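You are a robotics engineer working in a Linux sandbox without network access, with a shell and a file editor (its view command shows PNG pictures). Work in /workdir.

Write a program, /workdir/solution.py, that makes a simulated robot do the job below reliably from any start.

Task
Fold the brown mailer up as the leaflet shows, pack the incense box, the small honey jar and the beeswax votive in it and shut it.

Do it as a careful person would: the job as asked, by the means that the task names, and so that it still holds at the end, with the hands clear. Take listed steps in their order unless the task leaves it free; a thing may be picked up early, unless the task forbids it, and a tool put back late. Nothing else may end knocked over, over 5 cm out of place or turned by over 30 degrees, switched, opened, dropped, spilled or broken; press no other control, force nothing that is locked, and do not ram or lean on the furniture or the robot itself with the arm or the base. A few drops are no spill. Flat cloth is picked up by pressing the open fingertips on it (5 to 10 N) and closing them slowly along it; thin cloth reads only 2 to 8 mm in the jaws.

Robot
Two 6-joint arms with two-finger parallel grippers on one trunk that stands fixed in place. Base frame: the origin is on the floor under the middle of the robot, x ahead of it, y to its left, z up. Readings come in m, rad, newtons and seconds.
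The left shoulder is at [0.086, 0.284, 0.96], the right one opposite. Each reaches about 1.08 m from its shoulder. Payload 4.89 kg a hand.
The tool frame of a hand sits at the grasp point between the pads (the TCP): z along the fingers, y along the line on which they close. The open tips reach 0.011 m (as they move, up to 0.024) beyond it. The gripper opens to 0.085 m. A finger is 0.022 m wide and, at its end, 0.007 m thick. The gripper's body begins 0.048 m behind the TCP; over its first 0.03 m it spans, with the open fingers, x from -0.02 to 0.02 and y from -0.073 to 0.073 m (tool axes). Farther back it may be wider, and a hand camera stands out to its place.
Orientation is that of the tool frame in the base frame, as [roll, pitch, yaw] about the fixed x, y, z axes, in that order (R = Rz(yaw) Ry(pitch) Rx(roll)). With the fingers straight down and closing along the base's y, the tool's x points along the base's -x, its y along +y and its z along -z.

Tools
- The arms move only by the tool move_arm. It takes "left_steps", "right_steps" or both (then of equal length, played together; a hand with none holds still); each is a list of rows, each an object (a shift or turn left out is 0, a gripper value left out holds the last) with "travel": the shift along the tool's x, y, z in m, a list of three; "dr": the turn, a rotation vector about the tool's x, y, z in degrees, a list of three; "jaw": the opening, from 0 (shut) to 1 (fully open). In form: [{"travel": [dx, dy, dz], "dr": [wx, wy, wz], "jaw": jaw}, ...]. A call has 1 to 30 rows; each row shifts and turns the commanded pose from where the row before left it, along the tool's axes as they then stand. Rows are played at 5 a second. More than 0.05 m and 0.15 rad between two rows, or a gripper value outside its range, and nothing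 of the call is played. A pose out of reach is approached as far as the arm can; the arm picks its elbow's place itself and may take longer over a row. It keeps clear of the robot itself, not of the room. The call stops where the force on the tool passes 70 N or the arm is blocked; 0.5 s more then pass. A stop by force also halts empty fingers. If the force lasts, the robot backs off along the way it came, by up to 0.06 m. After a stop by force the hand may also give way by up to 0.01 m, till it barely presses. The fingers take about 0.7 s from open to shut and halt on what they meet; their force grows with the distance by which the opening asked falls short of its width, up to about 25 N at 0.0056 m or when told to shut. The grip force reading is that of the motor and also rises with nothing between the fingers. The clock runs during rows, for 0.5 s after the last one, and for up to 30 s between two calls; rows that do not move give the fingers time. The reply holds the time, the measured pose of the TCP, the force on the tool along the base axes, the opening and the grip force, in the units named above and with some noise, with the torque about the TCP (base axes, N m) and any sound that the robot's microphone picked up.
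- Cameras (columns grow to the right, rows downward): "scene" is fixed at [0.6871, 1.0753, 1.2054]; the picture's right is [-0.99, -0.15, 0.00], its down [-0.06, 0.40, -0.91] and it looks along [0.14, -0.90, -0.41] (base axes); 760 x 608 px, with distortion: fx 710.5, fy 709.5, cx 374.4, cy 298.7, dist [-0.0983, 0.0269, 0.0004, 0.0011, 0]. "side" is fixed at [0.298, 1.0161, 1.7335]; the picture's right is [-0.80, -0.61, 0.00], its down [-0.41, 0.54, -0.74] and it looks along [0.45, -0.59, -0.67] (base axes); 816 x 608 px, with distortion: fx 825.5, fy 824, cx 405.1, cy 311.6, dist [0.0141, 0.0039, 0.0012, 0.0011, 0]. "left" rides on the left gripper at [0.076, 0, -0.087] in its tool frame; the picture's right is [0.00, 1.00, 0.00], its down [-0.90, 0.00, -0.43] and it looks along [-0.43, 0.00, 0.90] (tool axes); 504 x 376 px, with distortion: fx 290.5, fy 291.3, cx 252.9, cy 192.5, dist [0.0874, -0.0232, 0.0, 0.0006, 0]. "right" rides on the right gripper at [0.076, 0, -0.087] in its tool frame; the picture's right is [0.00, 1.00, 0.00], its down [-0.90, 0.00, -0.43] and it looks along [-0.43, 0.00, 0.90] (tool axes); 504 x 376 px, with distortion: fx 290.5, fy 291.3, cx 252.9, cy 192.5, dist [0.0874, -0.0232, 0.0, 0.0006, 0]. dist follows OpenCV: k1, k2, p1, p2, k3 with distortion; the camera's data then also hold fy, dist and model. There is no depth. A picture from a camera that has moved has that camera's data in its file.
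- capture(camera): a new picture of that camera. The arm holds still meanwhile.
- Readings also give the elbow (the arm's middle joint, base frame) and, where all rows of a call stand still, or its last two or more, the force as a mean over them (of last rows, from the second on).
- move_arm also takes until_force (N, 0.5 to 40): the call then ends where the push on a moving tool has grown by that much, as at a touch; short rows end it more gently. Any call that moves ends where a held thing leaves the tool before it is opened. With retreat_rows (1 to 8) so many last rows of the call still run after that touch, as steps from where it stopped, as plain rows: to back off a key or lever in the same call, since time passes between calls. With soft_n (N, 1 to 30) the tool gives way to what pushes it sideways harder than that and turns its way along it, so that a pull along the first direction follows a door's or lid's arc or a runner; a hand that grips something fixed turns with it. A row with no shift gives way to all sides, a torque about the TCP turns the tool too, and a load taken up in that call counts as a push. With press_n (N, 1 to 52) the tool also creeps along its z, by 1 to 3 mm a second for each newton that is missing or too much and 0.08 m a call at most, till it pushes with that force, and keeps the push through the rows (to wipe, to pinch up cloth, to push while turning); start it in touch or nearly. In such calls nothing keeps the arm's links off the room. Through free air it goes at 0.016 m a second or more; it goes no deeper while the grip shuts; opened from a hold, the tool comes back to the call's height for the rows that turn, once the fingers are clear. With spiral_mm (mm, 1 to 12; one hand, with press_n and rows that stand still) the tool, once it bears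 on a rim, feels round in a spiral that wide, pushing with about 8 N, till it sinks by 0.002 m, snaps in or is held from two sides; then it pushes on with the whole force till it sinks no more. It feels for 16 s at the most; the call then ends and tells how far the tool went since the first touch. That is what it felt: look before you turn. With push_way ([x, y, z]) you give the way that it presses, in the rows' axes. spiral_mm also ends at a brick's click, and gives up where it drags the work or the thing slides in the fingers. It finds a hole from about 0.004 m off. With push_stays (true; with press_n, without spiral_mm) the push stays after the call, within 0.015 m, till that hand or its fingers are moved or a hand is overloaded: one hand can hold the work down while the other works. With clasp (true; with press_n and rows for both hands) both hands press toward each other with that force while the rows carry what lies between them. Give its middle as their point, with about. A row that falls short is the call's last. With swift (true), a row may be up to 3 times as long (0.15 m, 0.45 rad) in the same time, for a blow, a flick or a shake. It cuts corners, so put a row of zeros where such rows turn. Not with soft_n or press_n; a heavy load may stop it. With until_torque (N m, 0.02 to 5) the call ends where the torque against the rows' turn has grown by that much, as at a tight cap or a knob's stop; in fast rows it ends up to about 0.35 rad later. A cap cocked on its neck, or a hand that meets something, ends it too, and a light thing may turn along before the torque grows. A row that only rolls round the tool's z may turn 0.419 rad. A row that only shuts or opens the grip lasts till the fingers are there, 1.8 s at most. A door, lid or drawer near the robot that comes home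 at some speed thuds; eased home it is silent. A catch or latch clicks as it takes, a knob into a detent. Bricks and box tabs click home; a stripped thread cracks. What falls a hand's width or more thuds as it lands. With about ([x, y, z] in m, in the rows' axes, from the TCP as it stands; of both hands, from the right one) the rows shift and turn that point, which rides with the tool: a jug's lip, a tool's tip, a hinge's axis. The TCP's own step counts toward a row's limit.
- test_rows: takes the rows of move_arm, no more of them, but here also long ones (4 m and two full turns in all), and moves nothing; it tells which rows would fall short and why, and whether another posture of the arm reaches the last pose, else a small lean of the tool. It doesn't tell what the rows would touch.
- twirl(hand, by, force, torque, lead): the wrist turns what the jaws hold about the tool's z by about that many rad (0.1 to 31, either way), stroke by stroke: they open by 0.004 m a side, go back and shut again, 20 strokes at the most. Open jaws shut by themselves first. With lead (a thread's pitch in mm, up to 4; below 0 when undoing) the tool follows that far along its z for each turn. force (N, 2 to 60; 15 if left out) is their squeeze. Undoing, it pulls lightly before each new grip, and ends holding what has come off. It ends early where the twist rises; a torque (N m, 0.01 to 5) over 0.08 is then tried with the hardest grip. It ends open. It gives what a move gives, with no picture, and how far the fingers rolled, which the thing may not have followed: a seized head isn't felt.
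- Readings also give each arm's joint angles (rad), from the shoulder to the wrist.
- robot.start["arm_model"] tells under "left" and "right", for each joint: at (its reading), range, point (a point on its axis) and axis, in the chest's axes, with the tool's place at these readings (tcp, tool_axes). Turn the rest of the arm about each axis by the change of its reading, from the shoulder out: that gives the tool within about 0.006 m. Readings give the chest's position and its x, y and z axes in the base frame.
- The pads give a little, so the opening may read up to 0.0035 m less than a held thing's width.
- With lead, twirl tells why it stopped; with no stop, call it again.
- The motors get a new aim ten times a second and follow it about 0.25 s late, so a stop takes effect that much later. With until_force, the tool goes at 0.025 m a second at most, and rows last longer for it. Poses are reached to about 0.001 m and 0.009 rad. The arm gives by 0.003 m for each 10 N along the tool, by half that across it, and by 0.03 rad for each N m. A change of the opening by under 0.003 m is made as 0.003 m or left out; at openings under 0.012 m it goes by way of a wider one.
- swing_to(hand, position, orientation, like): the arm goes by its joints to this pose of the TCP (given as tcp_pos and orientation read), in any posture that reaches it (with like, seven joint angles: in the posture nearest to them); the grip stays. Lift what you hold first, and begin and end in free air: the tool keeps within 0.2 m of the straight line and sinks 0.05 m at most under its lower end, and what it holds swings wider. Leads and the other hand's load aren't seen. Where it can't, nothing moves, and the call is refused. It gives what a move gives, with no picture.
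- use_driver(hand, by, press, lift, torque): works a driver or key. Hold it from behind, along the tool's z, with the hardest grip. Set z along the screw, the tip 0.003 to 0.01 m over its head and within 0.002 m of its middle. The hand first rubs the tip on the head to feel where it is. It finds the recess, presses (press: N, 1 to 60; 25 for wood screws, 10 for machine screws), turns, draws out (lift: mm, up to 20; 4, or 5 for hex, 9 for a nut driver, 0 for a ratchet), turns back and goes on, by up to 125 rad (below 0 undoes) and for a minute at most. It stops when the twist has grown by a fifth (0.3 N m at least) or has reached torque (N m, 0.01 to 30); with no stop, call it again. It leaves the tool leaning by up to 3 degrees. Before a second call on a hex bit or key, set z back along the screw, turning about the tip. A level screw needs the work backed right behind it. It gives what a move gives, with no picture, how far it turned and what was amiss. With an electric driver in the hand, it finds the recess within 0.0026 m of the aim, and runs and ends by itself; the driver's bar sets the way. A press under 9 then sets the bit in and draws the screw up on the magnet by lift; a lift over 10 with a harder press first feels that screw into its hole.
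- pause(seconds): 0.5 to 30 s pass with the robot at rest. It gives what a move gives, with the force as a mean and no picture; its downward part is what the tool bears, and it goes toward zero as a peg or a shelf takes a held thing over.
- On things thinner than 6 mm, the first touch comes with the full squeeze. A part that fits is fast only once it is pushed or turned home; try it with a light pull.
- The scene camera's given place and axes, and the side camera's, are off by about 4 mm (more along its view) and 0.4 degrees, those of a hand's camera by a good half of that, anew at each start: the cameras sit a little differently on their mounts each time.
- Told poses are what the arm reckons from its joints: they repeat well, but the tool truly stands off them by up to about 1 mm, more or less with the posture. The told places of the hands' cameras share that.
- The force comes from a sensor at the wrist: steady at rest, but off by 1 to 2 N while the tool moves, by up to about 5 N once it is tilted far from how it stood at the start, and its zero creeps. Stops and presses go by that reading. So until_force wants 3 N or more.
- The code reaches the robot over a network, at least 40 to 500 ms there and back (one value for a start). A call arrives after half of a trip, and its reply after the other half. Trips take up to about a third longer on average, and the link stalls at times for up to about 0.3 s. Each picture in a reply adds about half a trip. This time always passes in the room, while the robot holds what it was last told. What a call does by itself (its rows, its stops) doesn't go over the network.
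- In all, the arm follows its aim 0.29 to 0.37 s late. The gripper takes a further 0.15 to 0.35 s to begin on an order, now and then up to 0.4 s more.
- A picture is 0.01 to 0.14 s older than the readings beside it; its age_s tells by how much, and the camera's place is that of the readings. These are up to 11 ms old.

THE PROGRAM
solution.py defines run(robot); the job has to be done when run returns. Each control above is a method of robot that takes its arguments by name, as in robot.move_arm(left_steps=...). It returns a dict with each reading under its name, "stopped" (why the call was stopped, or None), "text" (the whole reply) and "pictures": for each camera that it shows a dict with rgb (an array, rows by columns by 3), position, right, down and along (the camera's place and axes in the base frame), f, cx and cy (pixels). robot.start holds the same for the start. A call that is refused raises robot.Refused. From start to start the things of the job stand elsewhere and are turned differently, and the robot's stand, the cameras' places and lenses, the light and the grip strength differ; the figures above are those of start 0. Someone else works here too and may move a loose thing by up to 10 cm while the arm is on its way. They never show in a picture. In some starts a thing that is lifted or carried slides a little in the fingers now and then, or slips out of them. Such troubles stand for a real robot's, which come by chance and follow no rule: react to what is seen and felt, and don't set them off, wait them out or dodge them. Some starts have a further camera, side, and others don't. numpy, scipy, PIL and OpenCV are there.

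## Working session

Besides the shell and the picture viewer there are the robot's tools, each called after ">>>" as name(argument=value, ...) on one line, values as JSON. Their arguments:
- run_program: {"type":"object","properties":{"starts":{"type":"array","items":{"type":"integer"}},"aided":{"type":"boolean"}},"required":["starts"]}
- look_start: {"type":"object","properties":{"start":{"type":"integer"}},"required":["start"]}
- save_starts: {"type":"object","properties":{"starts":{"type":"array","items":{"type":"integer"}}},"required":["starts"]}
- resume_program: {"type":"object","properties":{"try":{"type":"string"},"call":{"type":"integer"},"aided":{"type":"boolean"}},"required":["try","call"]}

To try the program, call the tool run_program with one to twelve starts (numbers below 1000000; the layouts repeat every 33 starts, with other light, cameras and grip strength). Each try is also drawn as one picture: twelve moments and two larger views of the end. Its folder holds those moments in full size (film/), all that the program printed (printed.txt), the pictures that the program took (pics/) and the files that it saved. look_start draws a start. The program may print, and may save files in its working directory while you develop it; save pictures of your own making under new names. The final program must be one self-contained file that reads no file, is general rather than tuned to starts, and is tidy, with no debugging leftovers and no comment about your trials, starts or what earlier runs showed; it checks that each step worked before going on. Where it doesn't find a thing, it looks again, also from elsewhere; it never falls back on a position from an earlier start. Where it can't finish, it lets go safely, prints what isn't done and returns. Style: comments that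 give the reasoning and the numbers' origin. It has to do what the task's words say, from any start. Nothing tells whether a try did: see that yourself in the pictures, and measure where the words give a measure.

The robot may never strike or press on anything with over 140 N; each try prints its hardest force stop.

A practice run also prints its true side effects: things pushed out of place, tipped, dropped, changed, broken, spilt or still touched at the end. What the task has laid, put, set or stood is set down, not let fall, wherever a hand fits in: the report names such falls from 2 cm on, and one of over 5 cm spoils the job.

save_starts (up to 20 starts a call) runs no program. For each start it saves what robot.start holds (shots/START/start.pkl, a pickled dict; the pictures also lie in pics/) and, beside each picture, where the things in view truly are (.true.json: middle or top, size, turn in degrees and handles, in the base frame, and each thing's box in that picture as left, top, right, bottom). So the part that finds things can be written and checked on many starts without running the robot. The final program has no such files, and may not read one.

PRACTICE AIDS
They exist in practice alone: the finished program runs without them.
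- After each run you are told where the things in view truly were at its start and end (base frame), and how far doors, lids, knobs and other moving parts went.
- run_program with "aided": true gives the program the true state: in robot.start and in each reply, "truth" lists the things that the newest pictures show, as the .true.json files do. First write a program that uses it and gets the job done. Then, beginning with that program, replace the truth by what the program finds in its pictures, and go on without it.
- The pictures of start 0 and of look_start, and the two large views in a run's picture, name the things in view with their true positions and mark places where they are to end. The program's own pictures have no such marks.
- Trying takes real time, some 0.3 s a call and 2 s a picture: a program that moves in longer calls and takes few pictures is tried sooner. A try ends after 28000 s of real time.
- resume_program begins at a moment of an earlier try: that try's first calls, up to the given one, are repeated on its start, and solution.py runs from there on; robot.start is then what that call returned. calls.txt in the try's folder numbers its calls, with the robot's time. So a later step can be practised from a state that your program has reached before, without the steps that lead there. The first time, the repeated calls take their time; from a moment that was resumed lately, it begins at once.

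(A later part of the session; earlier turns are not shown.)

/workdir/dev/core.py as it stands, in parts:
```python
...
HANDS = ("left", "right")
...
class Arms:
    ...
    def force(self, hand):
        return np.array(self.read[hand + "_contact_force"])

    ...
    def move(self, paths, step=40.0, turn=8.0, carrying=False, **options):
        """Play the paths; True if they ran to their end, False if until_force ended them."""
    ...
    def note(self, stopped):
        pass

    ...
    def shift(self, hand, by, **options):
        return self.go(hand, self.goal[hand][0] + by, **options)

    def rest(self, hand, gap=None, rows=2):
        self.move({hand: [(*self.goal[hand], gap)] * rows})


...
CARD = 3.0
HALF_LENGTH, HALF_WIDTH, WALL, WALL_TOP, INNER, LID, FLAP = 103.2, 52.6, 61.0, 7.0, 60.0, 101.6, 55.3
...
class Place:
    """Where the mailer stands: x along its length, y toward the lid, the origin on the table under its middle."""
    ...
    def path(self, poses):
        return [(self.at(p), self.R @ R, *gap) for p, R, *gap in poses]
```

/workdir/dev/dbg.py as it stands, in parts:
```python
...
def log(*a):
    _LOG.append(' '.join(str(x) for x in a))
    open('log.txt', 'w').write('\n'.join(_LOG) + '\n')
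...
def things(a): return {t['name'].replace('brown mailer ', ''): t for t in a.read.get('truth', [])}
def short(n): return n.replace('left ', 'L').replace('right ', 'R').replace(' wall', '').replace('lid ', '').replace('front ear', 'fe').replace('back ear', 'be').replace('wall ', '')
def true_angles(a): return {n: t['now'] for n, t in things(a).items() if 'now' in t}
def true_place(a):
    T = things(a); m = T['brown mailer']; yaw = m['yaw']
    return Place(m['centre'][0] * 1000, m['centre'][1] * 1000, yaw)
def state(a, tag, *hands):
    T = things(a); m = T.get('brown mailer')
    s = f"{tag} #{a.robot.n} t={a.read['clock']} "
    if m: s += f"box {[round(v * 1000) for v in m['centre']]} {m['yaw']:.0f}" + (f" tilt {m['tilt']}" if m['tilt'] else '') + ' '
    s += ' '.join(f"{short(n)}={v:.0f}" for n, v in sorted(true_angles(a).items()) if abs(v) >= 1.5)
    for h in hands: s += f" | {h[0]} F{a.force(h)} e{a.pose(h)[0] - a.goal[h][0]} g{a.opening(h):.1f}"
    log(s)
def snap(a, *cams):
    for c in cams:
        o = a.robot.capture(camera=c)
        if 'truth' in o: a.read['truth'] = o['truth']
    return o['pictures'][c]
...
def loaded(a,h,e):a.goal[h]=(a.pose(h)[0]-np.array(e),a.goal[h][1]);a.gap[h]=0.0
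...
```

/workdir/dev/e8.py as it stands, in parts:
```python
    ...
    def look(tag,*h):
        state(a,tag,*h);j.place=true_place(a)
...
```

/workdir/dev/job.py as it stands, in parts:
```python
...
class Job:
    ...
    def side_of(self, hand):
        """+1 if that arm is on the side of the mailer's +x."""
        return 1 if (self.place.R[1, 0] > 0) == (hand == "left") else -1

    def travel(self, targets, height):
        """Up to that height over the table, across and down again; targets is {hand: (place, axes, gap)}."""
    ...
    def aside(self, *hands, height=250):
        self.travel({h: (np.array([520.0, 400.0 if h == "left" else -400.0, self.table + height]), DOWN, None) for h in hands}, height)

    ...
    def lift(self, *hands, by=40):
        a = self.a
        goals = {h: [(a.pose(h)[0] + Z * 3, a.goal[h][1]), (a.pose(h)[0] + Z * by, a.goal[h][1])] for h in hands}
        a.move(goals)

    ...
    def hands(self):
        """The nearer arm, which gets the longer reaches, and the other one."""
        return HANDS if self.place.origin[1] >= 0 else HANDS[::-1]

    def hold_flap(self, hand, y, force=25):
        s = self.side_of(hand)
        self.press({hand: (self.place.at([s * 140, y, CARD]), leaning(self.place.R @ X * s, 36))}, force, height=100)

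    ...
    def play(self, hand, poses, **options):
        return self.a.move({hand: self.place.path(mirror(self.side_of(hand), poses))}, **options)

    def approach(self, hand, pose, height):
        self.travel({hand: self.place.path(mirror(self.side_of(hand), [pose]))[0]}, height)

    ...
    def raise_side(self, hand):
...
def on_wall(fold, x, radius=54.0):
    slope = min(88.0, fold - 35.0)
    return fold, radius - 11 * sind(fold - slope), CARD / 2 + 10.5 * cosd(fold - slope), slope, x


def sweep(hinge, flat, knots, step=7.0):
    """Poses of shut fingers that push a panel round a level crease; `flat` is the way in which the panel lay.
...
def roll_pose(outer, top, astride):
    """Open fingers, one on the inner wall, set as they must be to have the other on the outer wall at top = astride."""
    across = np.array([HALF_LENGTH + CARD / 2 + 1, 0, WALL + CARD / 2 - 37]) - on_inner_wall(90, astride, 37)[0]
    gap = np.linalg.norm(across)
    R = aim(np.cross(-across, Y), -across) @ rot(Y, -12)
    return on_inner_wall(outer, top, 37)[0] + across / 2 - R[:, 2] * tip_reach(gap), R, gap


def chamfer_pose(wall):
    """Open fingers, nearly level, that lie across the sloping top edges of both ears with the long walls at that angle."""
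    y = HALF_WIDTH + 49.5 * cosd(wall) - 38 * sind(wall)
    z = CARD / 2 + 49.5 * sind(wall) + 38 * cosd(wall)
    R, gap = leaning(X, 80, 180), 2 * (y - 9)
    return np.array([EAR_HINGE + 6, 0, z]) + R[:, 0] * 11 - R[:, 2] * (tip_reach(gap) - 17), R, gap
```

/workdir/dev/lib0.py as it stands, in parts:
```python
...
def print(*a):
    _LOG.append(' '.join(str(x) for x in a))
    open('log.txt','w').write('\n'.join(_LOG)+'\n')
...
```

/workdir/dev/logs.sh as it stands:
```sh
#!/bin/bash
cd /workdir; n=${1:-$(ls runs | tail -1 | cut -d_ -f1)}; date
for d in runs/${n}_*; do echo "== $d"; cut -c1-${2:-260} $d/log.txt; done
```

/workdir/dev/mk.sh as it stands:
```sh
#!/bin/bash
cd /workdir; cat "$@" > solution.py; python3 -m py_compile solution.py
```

```bash
cd /workdir; python3 - <<'EOF'
import cv2,glob,json,numpy as np
fs=sorted(glob.glob('runs/022_start16/pics/*scene.png'));print(fs)
ims=[cv2.resize(cv2.imread(f)[220:460,360:600],None,fx=2.2,fy=2.2,interpolation=cv2.INTER_CUBIC) for f in fs]
cv2.imwrite('tmp/a.png',np.hstack(ims))
EOF
cat runs/022_start16/printed.txt | tail -20; ls runs/022_start16 runs/022_start16/film
```

```text
['runs/022_start16/pics/136_scene.png', 'runs/022_start16/pics/139_scene.png', 'runs/022_start16/pics/142_scene.png']
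runs/022_start16:
calls.txt
film
film.png
log.txt
pics
printed.txt
solution.py

runs/022_start16/film:
00_192s.png
01_204s.png
02_204s.png
03_215s.png
04_228s.png
05_228s.png
06_238s.png
07_238s.png
08_242s.png
09_245s.png
10_245s.png
11_246s.png
```

View /workdir/tmp/a.png

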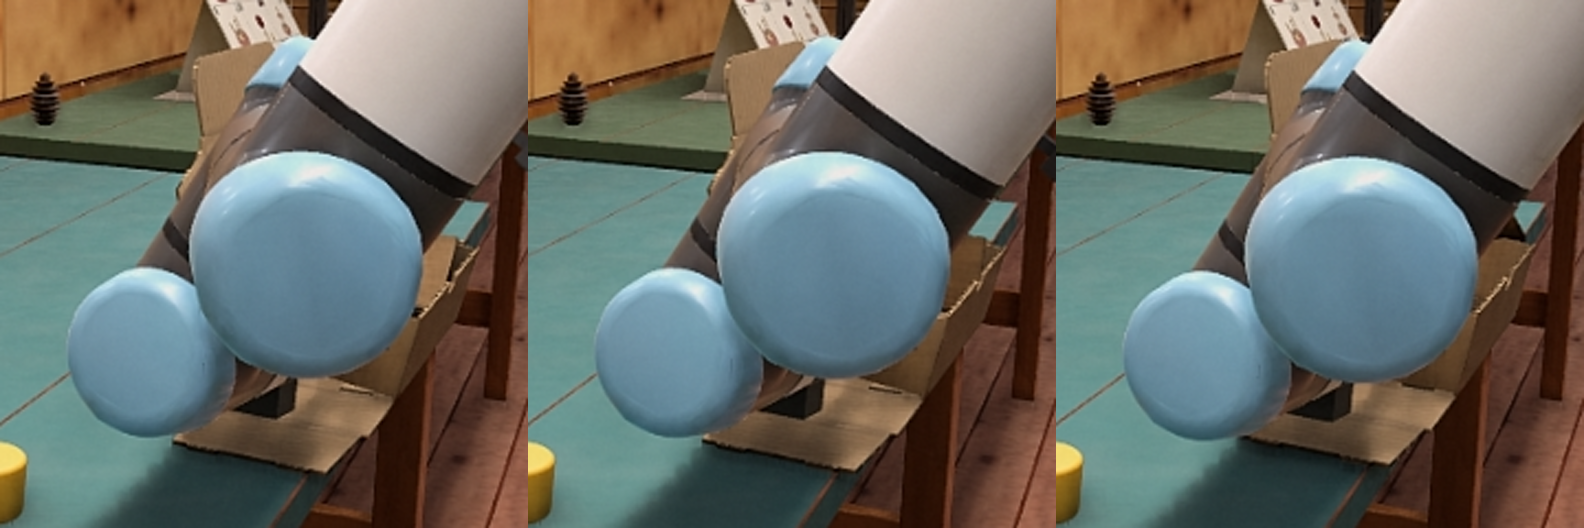

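View /workdir/runs/022_start16/film.png

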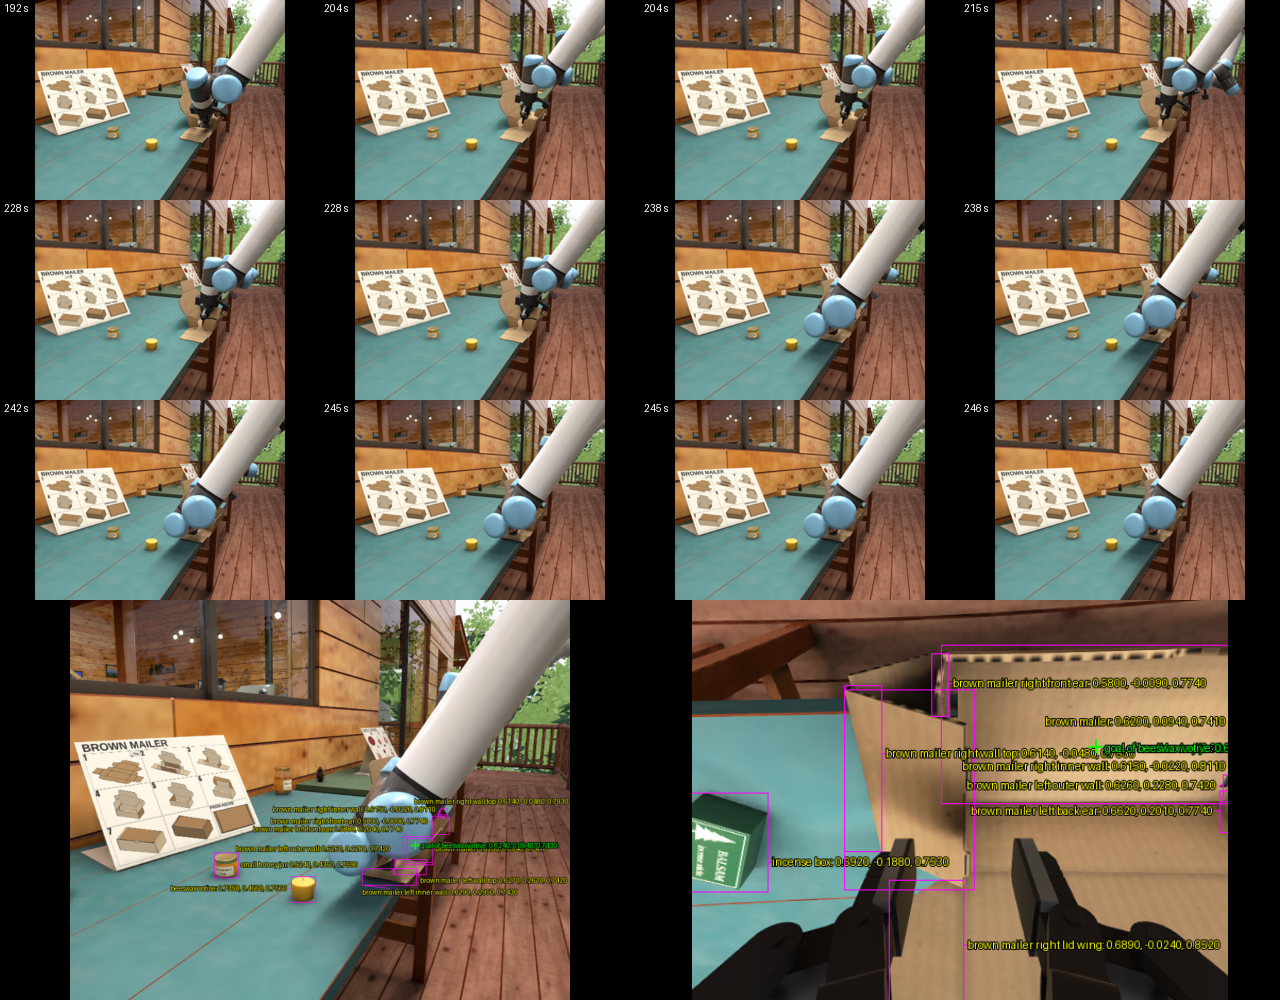

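```bash
cd /workdir; python3 - <<'EOF'
s=open('dev/dbg.py').read()
s=s.replace("def true_angles(a): return {n: t['now'] for n, t in things(a).items() if 'now' in t}",
'''def true_angles(a):
    T = things(a); A = {n: t['now'] for n, t in T.items() if 'now' in t}
    m = T.get('brown mailer')
    if m:
        P = Place(m['centre'][0] * 1000, m['centre'][1] * 1000, m['yaw'])
        for n, t in T.items():
            if n.endswith(' ear'):
                w = n.split()[1] + ' wall'; ax = np.array(t['axis']) @ P.R
                ax = ax * np.sign(ax[2]) if abs(ax[2]) > 0.05 else None
                if ax is not None: A.setdefault(w, np.degrees(np.arctan2(ax[2], ax[1] * (1 if w[0] == 'b' else -1))))
    return A''')
open('dev/dbg.py','w').write(s)
EOF
cat > dev/e10.py <<'EOF'
def main(robot):
    j=Job(robot);a=j.a
    j.look('start');a.gap['right']=roll_pose(90,140,140)[2];a.gap['left']=chamfer_pose(75)[2]
    h='left'
    for w in (80,85,89,93):
        q,R,g=chamfer_pose(w);j.play(h,[(q-Z*3,R,g)]*2);j.note(f'drawn {w}',*HANDS)
    h='right'
    for f in (150,160,170):
        p,R,g=roll_pose(90,f,f)
        j.play(h,[(p-Z*3,R,g)]*2);j.note(f'rolled {f}',*HANDS)
    p,R,g=roll_pose(90,180,180)
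    j.play(h,[(p-Z*3,R,0.0)]*3);j.note(f'pinched',*HANDS)
    for d in (6,9,12):
        j.play(h,[(p-Z*d,R,0.0)]*2);j.note(f'down {d}',*HANDS)
    a.rest('right',25.0,rows=3);j.note('open','right')
    log(things(a).keys())
EOF
dev/mk.sh dev/core.py dev/job.py dev/dbg.py dev/e10.py
```

```text
(no output)
```

>>> resume_program(try="022_start16", call=98, aided=true)

```text
start 16: the program ran to its end; ended at 254 s after 13 calls; force stops 0; side effects: gift left back ear is still touched; gift right inner is still touched; gift left front ear is still touched; picture: runs/023_start16/film.png
truly, at the start (base frame, m): brown mailer middle [0.842, 0.251, 0.741], turned 88.0 degrees; incense box middle [0.714, -0.174, 0.753], turned -66.0 degrees; brown mailer inside top [0.838, 0.251, 0.743], turned 88.0 degrees; small honey jar middle [0.924, 0.436, 0.759], turned -161.0 degrees; beeswax votive middle [0.735, 0.456, 0.756], turned -122.0 degrees; brown mailer right lid wing middle [0.682, 0.371, 0.741], turned to 0.0 degrees (shut 90.0, open 0.0); brown mailer left lid wing middle [0.674, 0.143, 0.741], turned to 0.0 degrees (shut 90.0, open 0.0); brown mailer right back ear middle [0.766, 0.377, 0.741], turned to 0.0 degrees (shut 90.0, open 0.0); brown mailer left back ear middle [0.756, 0.131, 0.741], turned to 0.0 degrees (shut 90.0, open 0.0); brown mailer tuck flap middle [0.6, 0.26, 0.741], turned to -0.0 degrees (shut 90.0, open 0.0); brown mailer right inner wall middle [0.85, 0.452, 0.741], turned to 0.0 degrees (shut 90.0, open 0.0); brown mailer right wall top middle [0.849, 0.419, 0.741], turned to 0.0 degrees (shut 90.0, open 0.0); brown mailer lid middle [0.678, 0.257, 0.741], turned to -0.0 degrees (shut 90.0, open 0.0);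 brown mailer left inner wall middle [0.835, 0.05, 0.741], turned to 0.0 degrees (shut 90.0, open 0.0); brown mailer right outer wall middle [0.848, 0.385, 0.741], turned to -0.0 degrees (shut 90.0, open 0.0); brown mailer left wall top middle [0.836, 0.083, 0.741], turned to 0.0 degrees (shut 90.0, open 0.0)
truly, at the end (base frame, m): brown mailer middle [0.622, 0.103, 0.741], turned -93.0 degrees; incense box middle [0.692, -0.188, 0.753], turned -30.0 degrees; brown mailer inside top [0.626, 0.103, 0.743], turned -93.0 degrees; small honey jar middle [0.924, 0.436, 0.759], turned -161.0 degrees; beeswax votive middle [0.735, 0.456, 0.756], turned -122.0 degrees; brown mailer right inner wall middle [0.617, 0.011, 0.777], turned to 115.4 degrees (shut 90.0, open 0.0); brown mailer right outer wall middle [0.617, -0.001, 0.772], turned to 89.7 degrees (shut 90.0, open 0.0); brown mailer right wall top middle [0.617, 0.002, 0.805], turned to 52.8 degrees (shut 90.0, open 0.0); brown mailer right front ear middle [0.583, 0.004, 0.774], turned to 89.4 degrees (shut 90.0, open 0.0); brown mailer right back ear middle [0.648, 0.001, 0.772], turned to 89.5 degrees (shut 90.0, open 0.0); brown mailer left back ear middle [0.658, 0.205, 0.772], turned to 80.8 degrees (shut 90.0, open 0.0); brown mailer left front ear middle [0.593, 0.21, 0.773], turned to 76.7 degrees (shut 90.0, open 0.0); brown mailer left outer wall middle [0.629, 0.237, 0.742], turned to 0.3 degrees (shut 90.0, open 0.0); brown mailer left lid wing middle [0.685, 0.214, 0.853], turned to 0.0 degrees (shut 90.0, open 0.0); brown mailer left wall top middle [0.631, 0.27, 0.742], turned to 0.6 degrees (shut 90.0, open 0.0); brown mailer right lid wing middle [0.673, -0.014, 0.854], turned to 0.0 degrees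 (shut 90.0, open 0.0)
truly, parts that move: brown mailer right lid wing turns from 90 (shut) to 0 (open) degrees: 0 at the start, 0 to 0 on the way, 0 at the end; brown mailer left lid wing turns from 90 (shut) to 0 (open) degrees: 0 at the start, 0 to 0 on the way, 0 at the end; brown mailer right back ear turns from 90 (shut) to 0 (open) degrees: 0 at the start, 0 to 101.1 on the way, 89.5 at the end; brown mailer left back ear turns from 90 (shut) to 0 (open) degrees: 0 at the start, 0 to 82.1 on the way, 80.8 at the end; brown mailer tuck flap turns from 90 (shut) to 0 (open) degrees: -0 at the start, -0 to -0 on the way, -0 at the end; brown mailer right inner wall turns from 90 (shut) to 0 (open) degrees: 0 at the start, 0 to 121.8 on the way, 115.4 at the end; brown mailer right wall top turns from 90 (shut) to 0 (open) degrees: 0 at the start, 0 to 59 on the way, 52.8 at the end; brown mailer lid turns from 90 (shut) to 0 (open) degrees: -0 at the start, -0 to 0.7 on the way, 0.7 at the end
```

```bash
cd /workdir; dev/logs.sh
```

```text
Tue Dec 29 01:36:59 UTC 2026
== runs/023_start16
start #0 t=235.0 box [621, 103, 741] -93 back=74 front=74 Lbe=82 Lfe=80 Rbe=94 Rfe=94 Rinner=90 Router=90 Rtop=53
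drawn 80 #1 t=236.2 box [621, 103, 741] -93 back=78 front=77 Lbe=82 Lfe=79 Rbe=91 Rfe=92 Rinner=90 Router=90 Rtop=53 | l F[-3.1  2.2  8.4] e[-0.3  0.   1.2] g29.6 | r F[-0.9 -1.3  3.3] e[ 0.  -0.1  0. ] g32.8
drawn 85 #2 t=237.9 box [621, 103, 741] -93 back=83 front=80 Lbe=82 Lfe=78 Rbe=89 Rfe=89 Rinner=90 Router=90 Rtop=53 | l F[-2.1  1.7  7.5] e[0.2 0.2 0.9] g19.2 | r F[-1.6 -1.3  3.3] e[-0.1  0.   0. ] g32.8
drawn 89 #3 t=239.8 box [622, 103, 741] -93 back=86 front=80 Lbe=81 Lfe=77 Rbe=89 Rfe=89 Rinner=91 Router=89 Rtop=53 | l F[-1.4  1.5  9. ] e[0.1 0.4 1.2] g12.4 | r F[-0.8 -0.8  3.1] e[ 0.   0.1 -0.1] g32.4
drawn 93 #4 t=241.5 box [622, 103, 741] -93 back=87 front=81 Lbe=81 Lfe=77 Rbe=89 Rfe=89 Rinner=91 Router=89 Rtop=53 | l F[-1.7  1.7 12.7] e[0.2 0.3 2. ] g5.2 | r F[-0.8 -0.9  2.9] e[ 0.   0.  -0.1] g32.4
rolled 150 #5 t=242.7 box [622, 103, 741] -93 back=87 front=81 Lbe=81 Lfe=77 Rbe=90 Rfe=89 Rinner=97 Router=90 Rtop=55 | l F[-1.9  2.3 12.5] e[0.3 0.4 1.9] g5.2 | r F[ 1.4 -0.9  4.3] e[0.4 0.4 0.4] g30.0
rolled 160 #6 t=244.4 box [622, 104, 741] -93 back=87 front=81 Lbe=82 Lfe=78 Rbe=90 Rfe=90 Rinner=109 Router=90 Rtop=55 | l F[-0.9  1.8 12.7] e[0.5 0.5 1.9] g5.2 | r F[-0.7 -1.6  3. ] e[-0.4  0.4 -0.9] g20.4
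   STOP: 245.9 stopped in row 2 (right hand): the held thing left the tool; the commanded pose is now the measured one
rolled 170 #8 t=246.9 box [622, 103, 742] -93 back=87 front=81 Lbe=81 Lfe=77 Rbe=90 Rfe=90 Rinner=116 Router=90 Rtop=54 | l F[-0.9  2.3 10.6] e[0.6 0.8 1.9] g5.6 | r F[0.9 2.4 1.5] e[-0.  -0.1  0. ] g16.4
pinched #9 t=248.2 box [622, 103, 742] -93 back=87 front=82 Lbe=82 Lfe=77 Rbe=90 Rfe=90 Rinner=122 Router=90 Rtop=58 | l F[ 0.3  0.9 10.8] e[ 0.5 -0.1  1.9] g5.2 | r F[1.  0.9 2.2] e[ 0.3  0.2 -0.3] g9.2
down 6 #10 t=249.4 box [622, 103, 741] -93 back=87 front=82 Lbe=81 Lfe=77 Rbe=90 Rfe=90 Rinner=121 Router=90 Rtop=58 | l F[0.2 1.6 9.8] e[ 0.5 -0.1  1.9] g5.2 | r F[-0.7 -0.2  7.9] e[0.3 0.1 2.5] g9.2
down 9 #11 t=250.5 box [622, 103, 741] -93 back=87 front=82 Lbe=81 Lfe=77 Rbe=90 Rfe=90 Rinner=121 Router=90 Rtop=59 | l F[0.7 1.5 9.6] e[ 0.5 -0.1  1.9] g5.2 | r F[-2.3 -1.2 14.4] e[0.3 0.1 5.5] g9.2
down 12 #12 t=251.7 box [622, 103, 741] -93 back=87 front=82 Lbe=81 Lfe=77 Rbe=90 Rfe=90 Rinner=121 Router=90 Rtop=59 | l F[1.2 1.3 8.6] e[ 0.5 -0.1  1.9] g5.2 | r F[-3.4 -2.4 20.9] e[0.3 0.1 8.5] g9.2
Traceback (most recent call last):
  File "solution.py", line 603, in run
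    main(Counted(robot))
    ~~~~^^^^^^^^^^^^^^^^
  File "solution.py", line 620, in main
    a.rest('right',25.0,rows=3);j.note('open','right')
    ~~~~~~^^^^^^^^^^^^^^^^^^^^^
  File "solution.py", line 195, in rest
    self.move({hand: [(*self.goal[hand], gap)] * rows})
    ~~~~~~~~~^^^^^^^^^^^^^^^^^^^^^^^^^^^^^^^^^^^^^^^^^^
  File "solution.py", line 181, in move
    raise Trouble(f"the {h} hand ended {off:.0f} mm short")
<run_path>.Trouble: the right hand ended 9 mm short
```

```bash
cd /workdir; cat > dev/e10.py <<'EOF'
def main(robot):
    j=Job(robot);a=j.a
    j.look('start');loaded(a,'right',(2.0,0.8,9.2))
    j.lift('right');j.aside('right',height=200)
    h='left'
    p,R,g=chamfer_pose(75);j.approach(h,(p+Z*8,R,g),90);j.note('above',h)
    for w in (75,80,85,89,93):
        q,R,g=chamfer_pose(w);j.play(h,[(q-Z*4,R,g)]*2,step=5);j.note(f'drawn {w}',h)
    h='right'
    j.raise_side(h);j.look('raised',*HANDS)
    there = [roll_pose(f, 55, 80) for f in (30, 50, 70, 90)]
    j.approach(h, there[0], 150)
    j.play(h,there,step=20);j.note('upright',*HANDS)
    for fs in ((80,90,100),(110,120),(130,140),(150,160),(170,)):
        j.play(h,[roll_pose(90,f,f) for f in fs],step=20);j.note(f"rolled {fs[-1]}",*HANDS)
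    p,R,g=roll_pose(90,180,180)
    j.play(h,[(p,R,0.0)]*3);j.note(f'pinched',*HANDS)
    a.rest('right',25.0,rows=3);j.note('open','right')
    a.shift('right',Z*80);j.note('up','right')
EOF
dev/mk.sh dev/core.py dev/job.py dev/dbg.py dev/e10.py
```

```text
(no output)
```

>>> resume_program(try="019_start16", call=80, aided=true)

```text
start 16: the program ran to its end; ended at 241 s after 23 calls; force stops 0; side effects: none; picture: runs/024_start16/film.png
truly, at the start (base frame, m): brown mailer middle [0.842, 0.251, 0.741], turned 88.0 degrees; incense box middle [0.714, -0.174, 0.753], turned -66.0 degrees; brown mailer inside top [0.838, 0.251, 0.743], turned 88.0 degrees; small honey jar middle [0.924, 0.436, 0.759], turned -161.0 degrees; beeswax votive middle [0.735, 0.456, 0.756], turned -122.0 degrees; brown mailer right lid wing middle [0.682, 0.371, 0.741], turned to 0.0 degrees (shut 90.0, open 0.0); brown mailer left lid wing middle [0.674, 0.143, 0.741], turned to 0.0 degrees (shut 90.0, open 0.0); brown mailer right back ear middle [0.766, 0.377, 0.741], turned to 0.0 degrees (shut 90.0, open 0.0); brown mailer left back ear middle [0.756, 0.131, 0.741], turned to 0.0 degrees (shut 90.0, open 0.0); brown mailer tuck flap middle [0.6, 0.26, 0.741], turned to -0.0 degrees (shut 90.0, open 0.0); brown mailer right inner wall middle [0.85, 0.452, 0.741], turned to 0.0 degrees (shut 90.0, open 0.0); brown mailer right wall top middle [0.849, 0.419, 0.741], turned to 0.0 degrees (shut 90.0, open 0.0); brown mailer lid middle [0.678, 0.257, 0.741], turned to -0.0 degrees (shut 90.0, open 0.0); brown mailer left inner wall middle [0.835, 0.05, 0.741], turned to 0.0 degrees (shut 90.0, open 0.0); brown mailer right outer wall middle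 [0.848, 0.385, 0.741], turned to -0.0 degrees (shut 90.0, open 0.0); brown mailer left wall top middle [0.836, 0.083, 0.741], turned to 0.0 degrees (shut 90.0, open 0.0)
truly, at the end (base frame, m): brown mailer middle [0.657, 0.114, 0.741], turned -76.0 degrees; incense box middle [0.692, -0.188, 0.753], turned -30.0 degrees; brown mailer inside top [0.66, 0.115, 0.743], turned -76.0 degrees; small honey jar middle [0.924, 0.436, 0.759], turned -161.0 degrees; beeswax votive middle [0.735, 0.456, 0.756], turned -122.0 degrees; brown mailer left front ear middle [0.594, 0.212, 0.774], turned to 63.0 degrees (shut 90.0, open 0.0); brown mailer left back ear middle [0.668, 0.223, 0.775], turned to 82.0 degrees (shut 90.0, open 0.0); brown mailer left outer wall middle [0.625, 0.244, 0.747], turned to 9.5 degrees (shut 90.0, open 0.0); brown mailer left wall top middle [0.617, 0.276, 0.752], turned to 0.9 degrees (shut 90.0, open 0.0); brown mailer right lid wing middle [0.759, 0.021, 0.851], turned to 0.0 degrees (shut 90.0, open 0.0); brown mailer left lid wing middle [0.705, 0.243, 0.851], turned to -0.8 degrees (shut 90.0, open 0.0); brown mailer right front ear middle [0.646, 0.003, 0.774], turned to 76.2 degrees (shut 90.0, open 0.0); brown mailer right back ear middle [0.716, 0.023, 0.775], turned to 84.7 degrees (shut 90.0, open 0.0); brown mailer left inner wall middle [0.61, 0.308, 0.759], turned to 1.0 degrees (shut 90.0, open 0.0); brown mailer front wall middle [0.6, 0.1, 0.771], turned to 78.9 degrees (shut 90.0, open 0.0); brown mailer back wall middle [0.714, 0.128, 0.771], turned to 77.0 degrees (shut 90.0, open 0.0)
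truly, parts that move: brown mailer right lid wing turns from 90 (shut) to 0 (open) degrees: 0 at the start, 0 to 0 on the way, 0 at the end; brown mailer left lid wing turns from 90 (shut) to 0 (open) degrees: 0 at the start, -0.8 to 0 on the way, -0.8 at the end; brown mailer right back ear turns from 90 (shut) to 0 (open) degrees: 0 at the start, 0 to 88.6 on the way, 84.7 at the end; brown mailer left back ear turns from 90 (shut) to 0 (open) degrees: 0 at the start, 0 to 96.1 on the way, 82 at the end; brown mailer tuck flap turns from 90 (shut) to 0 (open) degrees: -0 at the start, -0 to 1.4 on the way, 1.3 at the end; brown mailer right inner wall turns from 90 (shut) to 0 (open) degrees: 0 at the start, 0 to 1 on the way, 0.5 at the end; brown mailer right wall top turns from 90 (shut) to 0 (open) degrees: 0 at the start, 0 to 0.9 on the way, 0.2 at the end; brown mailer lid turns from 90 (shut) to 0 (open) degrees: -0 at the start, -0 to 0.7 on the way, 0.3 at the end
```

```bash
cd /workdir; dev/logs.sh
```

```text
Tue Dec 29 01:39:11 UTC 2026
== runs/024_start16
start #0 t=195.3 box [621, 102, 741] -93 back=74 front=76 Lbe=82 Lfe=80 Rbe=85 Rfe=78
above #3 t=204.8 box [621, 102, 741] -93 back=74 front=76 Lbe=82 Lfe=80 Rbe=85 | l F[-0.9  1.5  2.8] e[ 0.3  1.2 -0.4] g40.0
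drawn 75 #4 t=206.3 box [621, 102, 742] -93 back=75 front=76 Lbe=82 Lfe=80 Rbe=85 | l F[-4.1  2.9  9.4] e[0.  1.4 2.5] g39.6
drawn 80 #5 t=207.5 box [621, 102, 741] -93 back=81 front=78 Lbe=82 Lfe=80 Rbe=85 | l F[-2.6  2.   9.9] e[-0.1  1.1  2.3] g29.1
drawn 85 #6 t=208.6 box [621, 102, 741] -93 back=86 front=80 Lbe=81 Lfe=79 Rbe=85 | l F[-2.4  2.2 11.7] e[-0.2  1.2  2.4] g19.6
drawn 89 #7 t=210.4 box [621, 101, 741] -93 back=88 front=81 Lbe=81 Lfe=79 Rbe=85 | l F[-3.   3.2 12. ] e[0.2 1.2 2.5] g12.0
drawn 93 #8 t=212.2 box [621, 101, 741] -93 back=91 front=83 Lbe=80 Lfe=77 Rbe=85 | l F[-2.1  2.5 13.7] e[0.5 1.6 2.8] g4.8
side up #10 t=218.1 box [633, 120, 794] -89 tilt 30 back=82 front=80 Lbe=96 Lfe=94 Louter=28 Rfe=77 Router=5 | l F[0.6 2.7 3.1] e[0.3 0.8 0.8] g5.6 | r F[-1.2  0.3  4.6] e[1.  1.7 0.6] g0.0
side over #12 t=221.6 box [658, 113, 741] -75 back=78 front=79 Lbe=82 Lfe=63 Louter=10 Rbe=84 Rfe=77 | l F[0.4 1.9 1.8] e[0.2 0.5 0.6] g5.6 | r F[-0.8  0.6  2.5] e[1.  0.6 0.3] g0.0
raised #13 t=223.7 box [658, 113, 741] -76 back=78 front=79 Lbe=82 Lfe=63 Louter=10 Rfe=77 | l F[0.5 1.6 1.6] e[0.3 0.6 0.7] g5.6 | r F[-1.2  1.3  4.8] e[1.1 2.1 1.8] g0.0
upright #15 t=229.2 box [658, 113, 741] -76 back=78 front=79 Lbe=82 Lfe=63 Louter=10 Rbe=84 Rfe=77 | l F[0.4 1.6 1.4] e[0.4 0.9 0.6] g5.6 | r F[-3.2 -1.2  2. ] e[0.6 1.2 0.3] g66.8
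rolled 100 #16 t=230.7 box [656, 113, 741] -76 back=77 front=79 Lbe=82 Lfe=63 Louter=10 Rbe=85 Rfe=77 | l F[-0.1  1.8  1.3] e[0.4 1.  0.5] g5.6 | r F[-1.5 -0.2  1.8] e[0.8 0.5 0.1] g58.0
rolled 120 #17 t=232.5 box [656, 113, 741] -76 back=77 front=79 Lbe=82 Lfe=63 Louter=10 Rbe=85 Rfe=76 | l F[0.2 1.9 1.4] e[0.5 0.9 0.5] g5.6 | r F[-0.9 -0.4  1.9] e[0.7 0.5 0.1] g48.0
rolled 140 #18 t=234.3 box [656, 114, 741] -76 back=77 front=79 Lbe=82 Lfe=63 Louter=10 Rbe=85 Rfe=76 | l F[0.1 1.9 1.4] e[0.5 0.8 0.5] g5.6 | r F[-1.   0.1  1.5] e[1.  0.7 0.3] g36.0
rolled 160 #19 t=235.4 box [656, 114, 741] -76 back=77 front=79 Lbe=82 Lfe=63 Louter=10 Rbe=85 Rfe=76 | l F[0.  1.6 1.3] e[0.4 0.9 0.5] g5.6 | r F[-0.1  0.3  1.7] e[1.  0.2 0.6] g24.0
rolled 170 #20 t=237.0 box [656, 114, 741] -76 back=77 front=79 Lbe=82 Lfe=63 Louter=10 Rbe=85 Rfe=76 | l F[0.3 1.8 1.4] e[0.5 0.8 0.5] g5.6 | r F[0.4 0.4 1.8] e[0.4 0.7 0.2] g16.8
pinched #21 t=238.3 box [657, 114, 742] -76 back=77 front=79 Lbe=82 Lfe=63 Louter=10 Rbe=89 Rfe=76 | l F[0.1 1.8 1.3] e[0.5 0.8 0.5] g5.6 | r F[0.6 0.3 2.1] e[ 0.8  0.4 -0.1] g3.2
open #22 t=240.3 box [657, 114, 741] -76 back=77 front=79 Lbe=82 Lfe=63 Louter=10 Rbe=85 Rfe=76 | r F[0.5 0.  1.9] e[ 0.8  0.4 -0.1] g24.8
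up #23 t=241.4 box [657, 114, 741] -76 back=77 front=79 Lbe=82 Lfe=63 Louter=10 Rbe=85 Rfe=76 | r F[0.6 0.4 1.2] e[0.8 1.5 0.1] g24.8
```

```bash
cd /workdir; for n in 014 015 016 017 018; do dev/logs.sh $n 230 | grep -v "^Tue"; done | head -90
```

```text
== runs/014_start16
start t=70.0 box [806, 101, 741] 86 back=81 Lbe=-10 lid=16 Rbe=-10
held t=73.6 box [806, 101, 742] 86 back=81 Lbe=-10 lid=16 | r F[-6.9 -3.7 26.1] e[ 0.2 -0.9 12.3] g0.0
75 t=76.1 box [806, 101, 742] 86 back=81 Lbe=-10 lid=16 Rbe=-10 | l F[-0.4  2.7 -0.1] e[-0.2 -0.1  0. ] g0.0
90 t=78.8 box [806, 101, 742] 86 back=91 Lbe=-10 lid=15 Rbe=-10 | l F[-0.9  2.1 -0.7] e[ 0.2  0.3 -0.3] g0.0
105 t=81.5 box [806, 101, 742] 86 back=106 Lbe=-10 lid=15 Rbe=-10 | l F[-0.8  1.6 -0.3] e[ 0.4  0.  -0.2] g0.0
120 t=84.2 box [806, 101, 742] 86 back=120 Lbe=-10 lid=15 | l F[-2.   0.9 -0.5] e[ 0.1  0.1 -0. ] g0.0
130 t=86.7 box [806, 101, 742] 86 back=130 Lbe=-10 lid=15 | l F[-1.6  0.1  0.6] e[-0.4  0.2  0.2] g0.0
136 t=89.0 box [807, 101, 742] 86 back=136 Lbe=-10 lid=15 Rbe=-10 | l F[-1.7  0.8  0.4] e[ 0.3  0.2 -0.3] g0.0
paused t=114.6 box [807, 101, 742] 86 back=136 Lbe=-10 lid=15 Rbe=-10 | l F[-0.9  1.1  1. ] e[ 0.4  0.2 -0.2] g0.0
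120 t=117.3 box [807, 101, 742] 86 back=119 Lbe=-10 lid=15 | l F[-1.3  1.3 -0.3] e[-0.2  0.4 -0. ] g0.0
105 t=120.0 box [807, 101, 742] 86 back=105 Lbe=-10 lid=15 Rbe=-10 | l F[-0.4  1.4 -0.3] e[ 0.5  0.2 -0.1] g0.0
90 t=122.7 box [807, 101, 742] 86 back=90 Lbe=-10 lid=15 Rbe=-10 | l F[-0.4  1.5  0.1] e[ 0.1 -0.1 -0.6] g0.0
70 t=125.4 box [807, 101, 742] 86 back=81 Lbe=-10 lid=15 Rbe=-10 | l F[0.6 2.2 0.4] e[ 1.   0.4 -0.4] g0.0
136 t=128.5 box [807, 101, 742] 86 back=136 Lbe=-10 lid=15 Rbe=-10 | l F[-1.5  1.4  0.4] e[ 0.3 -0.  -0.1] g0.0
70 t=131.4 box [807, 101, 742] 86 back=81 Lbe=-10 lid=15 Rbe=-10 | l F[0.2 2.7 0.6] e[ 0.5  0.2 -0.3] g0.0
136 t=134.4 box [807, 101, 742] 86 back=136 Lbe=-10 lid=15 Rbe=-10 | l F[-1.3  1.4  1.4] e[ 0.6  0.2 -0.4] g0.0
70 t=137.3 box [807, 101, 742] 86 back=81 Lbe=-10 lid=15 Rbe=-10 | l F[0.5 2.9 0.5] e[ 0.7 -0.2 -0.4] g0.0
136 t=140.3 box [808, 101, 742] 86 back=136 Lbe=-10 lid=14 Rbe=-10 | l F[-1.4  0.9  1.1] e[ 0.7 -0.  -0.9] g0.0
70 t=143.2 box [808, 101, 742] 86 back=81 Lbe=-10 lid=14 Rbe=-10 | l F[0.5 2.6 1. ] e[ 0.2 -0.  -0.9] g0.0
136 t=147.3 box [808, 101, 742] 86 back=137 Lbe=-10 lid=14 Rbe=-10 | l F[-2.6  1.6  0.1] e[ 0.7  0.4 -1.1] g0.0
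140 t=149.6 box [808, 101, 742] 86 back=140 Lbe=-12 lid=14 Rbe=-12 | l F[-3.2  2.2  1.1] e[ 0.2  0.  -1. ] g0.0
144 t=151.9 box [808, 101, 742] 85 back=143 Lbe=-17 lid=14 Rbe=-17 | l F[-4.3  2.5  2.9] e[-0.3  0.4 -0.5] g0.0
148 t=154.2 box [810, 102, 742] 85 back=145 Lbe=-21 lid=14 Rbe=-21 | l F[-5.6  2.8  4.2] e[-0.2  0.3  1.2] g0.0
70 t=158.7 box [810, 102, 742] 85 back=84 Lbe=-10 lid=14 Rbe=-10 | l F[-0.4  1.9  0.8] e[ 0.3  0.2 -1.6] g0.0
== runs/015_start16
start #0 t=40.0 box [798, 99, 742] 88 
over #7 t=59.9 box [799, 100, 741] 88 back=61 Lwing=-2 lid=138 Rwing=-2 | l F[-1.7  0.2  9.4] e[-0.3 -0.2  5.7] g0.0 | r F[-7.6 -1.  25.5] e[ 0.3  0.3 12.5] g0.0
back #10 t=66.4 box [799, 99, 742] 88 back=18 lid=79
gripped #13 t=79.3 box [799, 99, 742] 88 back=18 lid=79 | l F[ 0.   0.8 -1. ] e[ 0.9 -1.2 -1.5] g0.0
turned #14 t=85.0 box [799, 99, 744] 88 tilt 3 back=18 lid=73 | l F[ 0.5  0.5 -0.6] e[ 0.6 -0.8 -0.6] g0.0
B #16 t=88.5 box [799, 99, 741] 88 back=18 lid=73
~~~~~~^^^^^^^^^^^^^^^^^^^^^^^^^^^^^^^^^^^^^^^^^^^^^^^^^^^^^^^^^^^^^^^^^^^^^^^^^^^^^^^^^^^^^^^
                   [on_wall(110, 30 * s), on_wall(70, 30 * s)])
                   ^^^^^^^^^^^^^^^^^^^^^^^^^^^^^^^^^^^^^^^^^^^^
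  File "solution.py", line 351, in fold_wall
    self.travel({pusher: (p + P.R @ flat * 25, R, 0.0)}, 100)
    ~~~~~~~~~~~^^^^^^^^^^^^^^^^^^^^^^^^^^^^^^^^^^^^^^^^^^^^^^
  File "solution.py", line 286, in travel
    a.move(paths)
    ~~~~~~^^^^^^^
  File "solution.py", line 137, in move
    raise Trouble(f"the {h} hand can't reach {np.round(p)} {np.round(R[:, 2], 2)} {joints_for(h, p, R)}")
<run_path>.Trouble: the left hand can't reach [795.  67. 930.] [-0.4 -0.2 -0.9] None

== runs/016_start16
start #0 t=40.0 box [798, 99, 742] 88 
lifted #7 t=63.8 box [799, 100, 742] 88 back=47 | l F[0.2 3.5 0. ] e[ 0.6 -0.8 -1.4] g0.0 | r F[-8.5 -0.9 26. ] e[ 0.3  0.3 12.5] g0.0
back #10 t=73.9 box [807, 100, 741] 86 back=62
gripped #13 t=87.4 box [845, 96, 742] 91 back=62 | l F[ 0.3  0.5 -0.9] e[ 1.1 -1.  -0.8] g0.0
turned #14 t=93.2 box [845, 96, 743] 91 tilt 1 back=56 | l F[0.4 0.8 0.1] e[ 0.2 -1.8 -0.6] g0.0
B #16 t=96.7 box [845, 96, 742] 91 back=56
~~~~~^^^^^^^^^^^^^^^^^^^^^^^^^^^^^^^^^^^^^^^^^^^^^^^^^^^^^^^^^^^^^^^^^^^^^^^^^^^^^^^^^^^^^
                                    *(on_wall(f, x) for f in (125, 146, 125, 72))], 100)
                                    ^^^^^^^^^^^^^^^^^^^^^^^^^^^^^^^^^^^^^^^^^^^^^^^^^^^^
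  File "solution.py", line 352, in stroke
    self.travel({hand: before}, height)
    ~~~~~~~~~~~^^^^^^^^^^^^^^^^^^^^^^^^
  File "solution.py", line 286, in travel
    a.move(paths)
    ~~~~~~^^^^^^^
  File "solution.py", line 137, in move
    raise Trouble(f"the {h} hand can't reach {np.round(p)} {np.round(R[:, 2], 2)} {joints_for(h, p, R)}")
<run_path>.Trouble: the left hand can't reach [827.  72. 925.] [-0.5 -0.2 -0.9] None

== runs/017_start16
start #0 t=40.0 box [798, 99, 742] 88 
bent #8 t=61.8 box [798, 100, 742] 88 back=125 lid=9 tuck flap=3 | l F[ 0.1  1.3 -0.5] e[ 0.3 -1.  -0.3] g0.0 | r F[-10.9  -1.9  33.7] e[ 0.4 -0.2 15.8] g0.0
lifted #9 t=65.3 box [798, 100, 742] 88 back=63 tuck flap=2 | l F[0.5 2.8 0.4] e[-0.1 -0.3 -1.5] g0.0 | r F[-10.2  -1.   33. ] e[ 0.4 -0.2 15.8] g0.0
bent #11 t=72.2 box [799, 100, 742] 88 back=142 Lbe=-13 | l F[-3.1  2.   7.8] e[ 0.4 -0.3  4.9] g0.0 | r F[-9.6 -1.6 33.2] e[ 0.5 -0.2 15.8] g0.0
back #13 t=76.9 box [799, 99, 742] 88 back=77
gripped #16 t=90.4 box [802, 95, 742] 88 back=86 tuck flap=2 | l F[ 0.1  0.3 -0.3] e[-0.1 -1.2 -0.6] g2.7
turned #17 t=96.2 box [620, 101, 742] -90 back=86 lid=2 tuck flap=2 | l F[ 0.7  0.2 -0.7] e[-0.5 -0.8 -0.5] g2.7
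B #19 t=99.7 box [621, 101, 741] -90 back=77 tuck flap=2
   text: 110.2 ["left hand out of reach, approached as far as the arm can: row 17 (row 17: the arm would meet the robot's body; short by 0.012 m and 0.0 rad)"]
 [(-8, 56, 17, 30, x), (30, 50, 12.5, 30, x), on_wall(65, x), on_wall(125, x), on_wall(147, x, 51)],
    ~~~~~~~~~~~^^^^^^^^^^^^^^^^^^^^^^^^^^^^^^^^^^^^^^^^^^^^^^^^^^^^^^^^^^^^^^^^^^^^^^^^^^^^^^^^^^^^^^^^^^^^^^^^^^^^^^^^^^^^^^^^^^^^^^^
                [on_wall(125, x), on_wall(72, x)], 100)
                ^^^^^^^^^^^^^^^^^^^^^^^^^^^^^^^^^^^^^^^
  File "solution.py", line 352, in stroke
    self.travel({hand: before}, height)
    ~~~~~~~~~~~^^^^^^^^^^^^^^^^^^^^^^^^
  File "solution.py", line 286, in travel
    a.move(paths)
    ~~~~~~^^^^^^^
  File "solution.py", line 167, in move
    raise Trouble(f"the {h} hand ended {off:.0f} mm short")
<run_path>.Trouble: the left hand ended 42 mm short

== runs/018_start16
```

```bash
cd /workdir; cat > dev/e10.py <<'EOF'
def main(robot):
    j=Job(robot);a=j.a
    j.look('start')
    pusher,holder=j.hands()
    j.hold_flap(holder, 8, 25)
    x, hinge = 30 * j.side_of(holder), np.array([0, -HALF_WIDTH, CARD / 2])
    there=j.place.path(sweep(hinge,-Y,[on_wall(65,x),on_wall(125,x),on_wall(145,x,51)]))
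    p,R,_=there[0]
    j.travel({pusher:(p-R[:,2]*20,R,0.0)},100)
    a.move({pusher:there},step=25);j.note('145',*HANDS)
    for f in (150,155,160,165,170,175,180,185,190):
        a.move({pusher:j.place.path(sweep(hinge,-Y,[on_wall(f,x,51)]*2))},step=25);j.note(f'{f}',*HANDS)
        if a.force(pusher)[2]>45:break
    a.rest(pusher,rows=4);j.note('dwell',*HANDS);snap(a,'scene')
    a.move({pusher:j.place.path(sweep(hinge,-Y,[on_wall(f,x,51),on_wall(125,x),on_wall(72,x)]))},step=25);j.note(f'back',*HANDS)
    j.lift(holder)
    robot.pause(seconds=20);snap(a,'scene');j.note('later')
EOF
dev/mk.sh dev/core.py dev/job.py dev/dbg.py dev/e10.py
```

```text
(no output)
```

>>> resume_program(try="018_start16", call=52, aided=true)

```text
start 16: the program ran to its end; ended at 171 s after 21 calls; force stops 0; side effects: none; picture: runs/025_start16/film.png
truly, at the start (base frame, m): brown mailer middle [0.842, 0.251, 0.741], turned 88.0 degrees; incense box middle [0.714, -0.174, 0.753], turned -66.0 degrees; brown mailer inside top [0.838, 0.251, 0.743], turned 88.0 degrees; small honey jar middle [0.924, 0.436, 0.759], turned -161.0 degrees; beeswax votive middle [0.735, 0.456, 0.756], turned -122.0 degrees; brown mailer right lid wing middle [0.682, 0.371, 0.741], turned to 0.0 degrees (shut 90.0, open 0.0); brown mailer left lid wing middle [0.674, 0.143, 0.741], turned to 0.0 degrees (shut 90.0, open 0.0); brown mailer right back ear middle [0.766, 0.377, 0.741], turned to 0.0 degrees (shut 90.0, open 0.0); brown mailer left back ear middle [0.756, 0.131, 0.741], turned to 0.0 degrees (shut 90.0, open 0.0); brown mailer tuck flap middle [0.6, 0.26, 0.741], turned to -0.0 degrees (shut 90.0, open 0.0); brown mailer right inner wall middle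 [0.85, 0.452, 0.741], turned to 0.0 degrees (shut 90.0, open 0.0); brown mailer right wall top middle [0.849, 0.419, 0.741], turned to 0.0 degrees (shut 90.0, open 0.0); brown mailer lid middle [0.678, 0.257, 0.741], turned to -0.0 degrees (shut 90.0, open 0.0); brown mailer left inner wall middle [0.835, 0.05, 0.741], turned to 0.0 degrees (shut 90.0, open 0.0); brown mailer right outer wall middle [0.848, 0.385, 0.741], turned to -0.0 degrees (shut 90.0, open 0.0); brown mailer left wall top middle [0.836, 0.083, 0.741], turned to 0.0 degrees (shut 90.0, open 0.0)
truly, at the end (base frame, m): brown mailer middle [0.634, 0.102, 0.742], turned -92.0 degrees; incense box middle [0.692, -0.188, 0.753], turned -30.0 degrees; brown mailer inside top [0.638, 0.102, 0.743], turned -92.0 degrees; small honey jar middle [0.924, 0.436, 0.759], turned -161.0 degrees; beeswax votive middle [0.735, 0.456, 0.756], turned -122.0 degrees; brown mailer front wall middle [0.586, 0.104, 0.771], turned to 98.5 degrees (shut 90.0, open 0.0); brown mailer right wall top middle [0.626, -0.066, 0.742], turned to 0.6 degrees (shut 90.0, open 0.0); brown mailer right outer wall middle [0.628, -0.032, 0.742], turned to -0.0 degrees (shut 90.0, open 0.0); brown mailer right back ear middle [0.689, -0.024, 0.769], turned to -5.3 degrees (shut 90.0, open 0.0); brown mailer right inner wall middle [0.625, -0.099, 0.742], turned to 0.0 degrees (shut 90.0, open 0.0); brown mailer right lid wing middle [0.704, -0.016, 0.851], turned to 0.0 degrees (shut 90.0, open 0.0); brown mailer right front ear middle [0.565, -0.012, 0.773], turned to -44.1 degrees (shut 90.0, open 0.0); brown mailer left front ear middle [0.575, 0.221, 0.773], turned to -44.1 degrees (shut 90.0, open 0.0); brown mailer back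 wall middle [0.693, 0.099, 0.771], turned to 77.7 degrees (shut 90.0, open 0.0); brown mailer lid middle [0.709, 0.099, 0.851], turned to 1.2 degrees (shut 90.0, open 0.0); brown mailer left outer wall middle [0.64, 0.236, 0.742], turned to 0.0 degrees (shut 90.0, open 0.0)
truly, parts that move: brown mailer right lid wing turns from 90 (shut) to 0 (open) degrees: 0 at the start, 0 to 0 on the way, 0 at the end; brown mailer left lid wing turns from 90 (shut) to 0 (open) degrees: 0 at the start, 0 to 0 on the way, 0 at the end; brown mailer right back ear turns from 90 (shut) to 0 (open) degrees: 0 at the start, -5.3 to 0 on the way, -5.3 at the end; brown mailer left back ear turns from 90 (shut) to 0 (open) degrees: 0 at the start, 0 to 0 on the way, 0 at the end; brown mailer tuck flap turns from 90 (shut) to 0 (open) degrees: -0 at the start, -0 to 1.4 on the way, 1.4 at the end; brown mailer right inner wall turns from 90 (shut) to 0 (open) degrees: 0 at the start, 0 to 0 on the way, 0 at the end; brown mailer right wall top turns from 90 (shut) to 0 (open) degrees: 0 at the start, 0 to 0.6 on the way, 0.6 at the end; brown mailer lid turns from 90 (shut) to 0 (open) degrees: -0 at the start, -0 to 1.2 on the way, 1.2 at the end
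```

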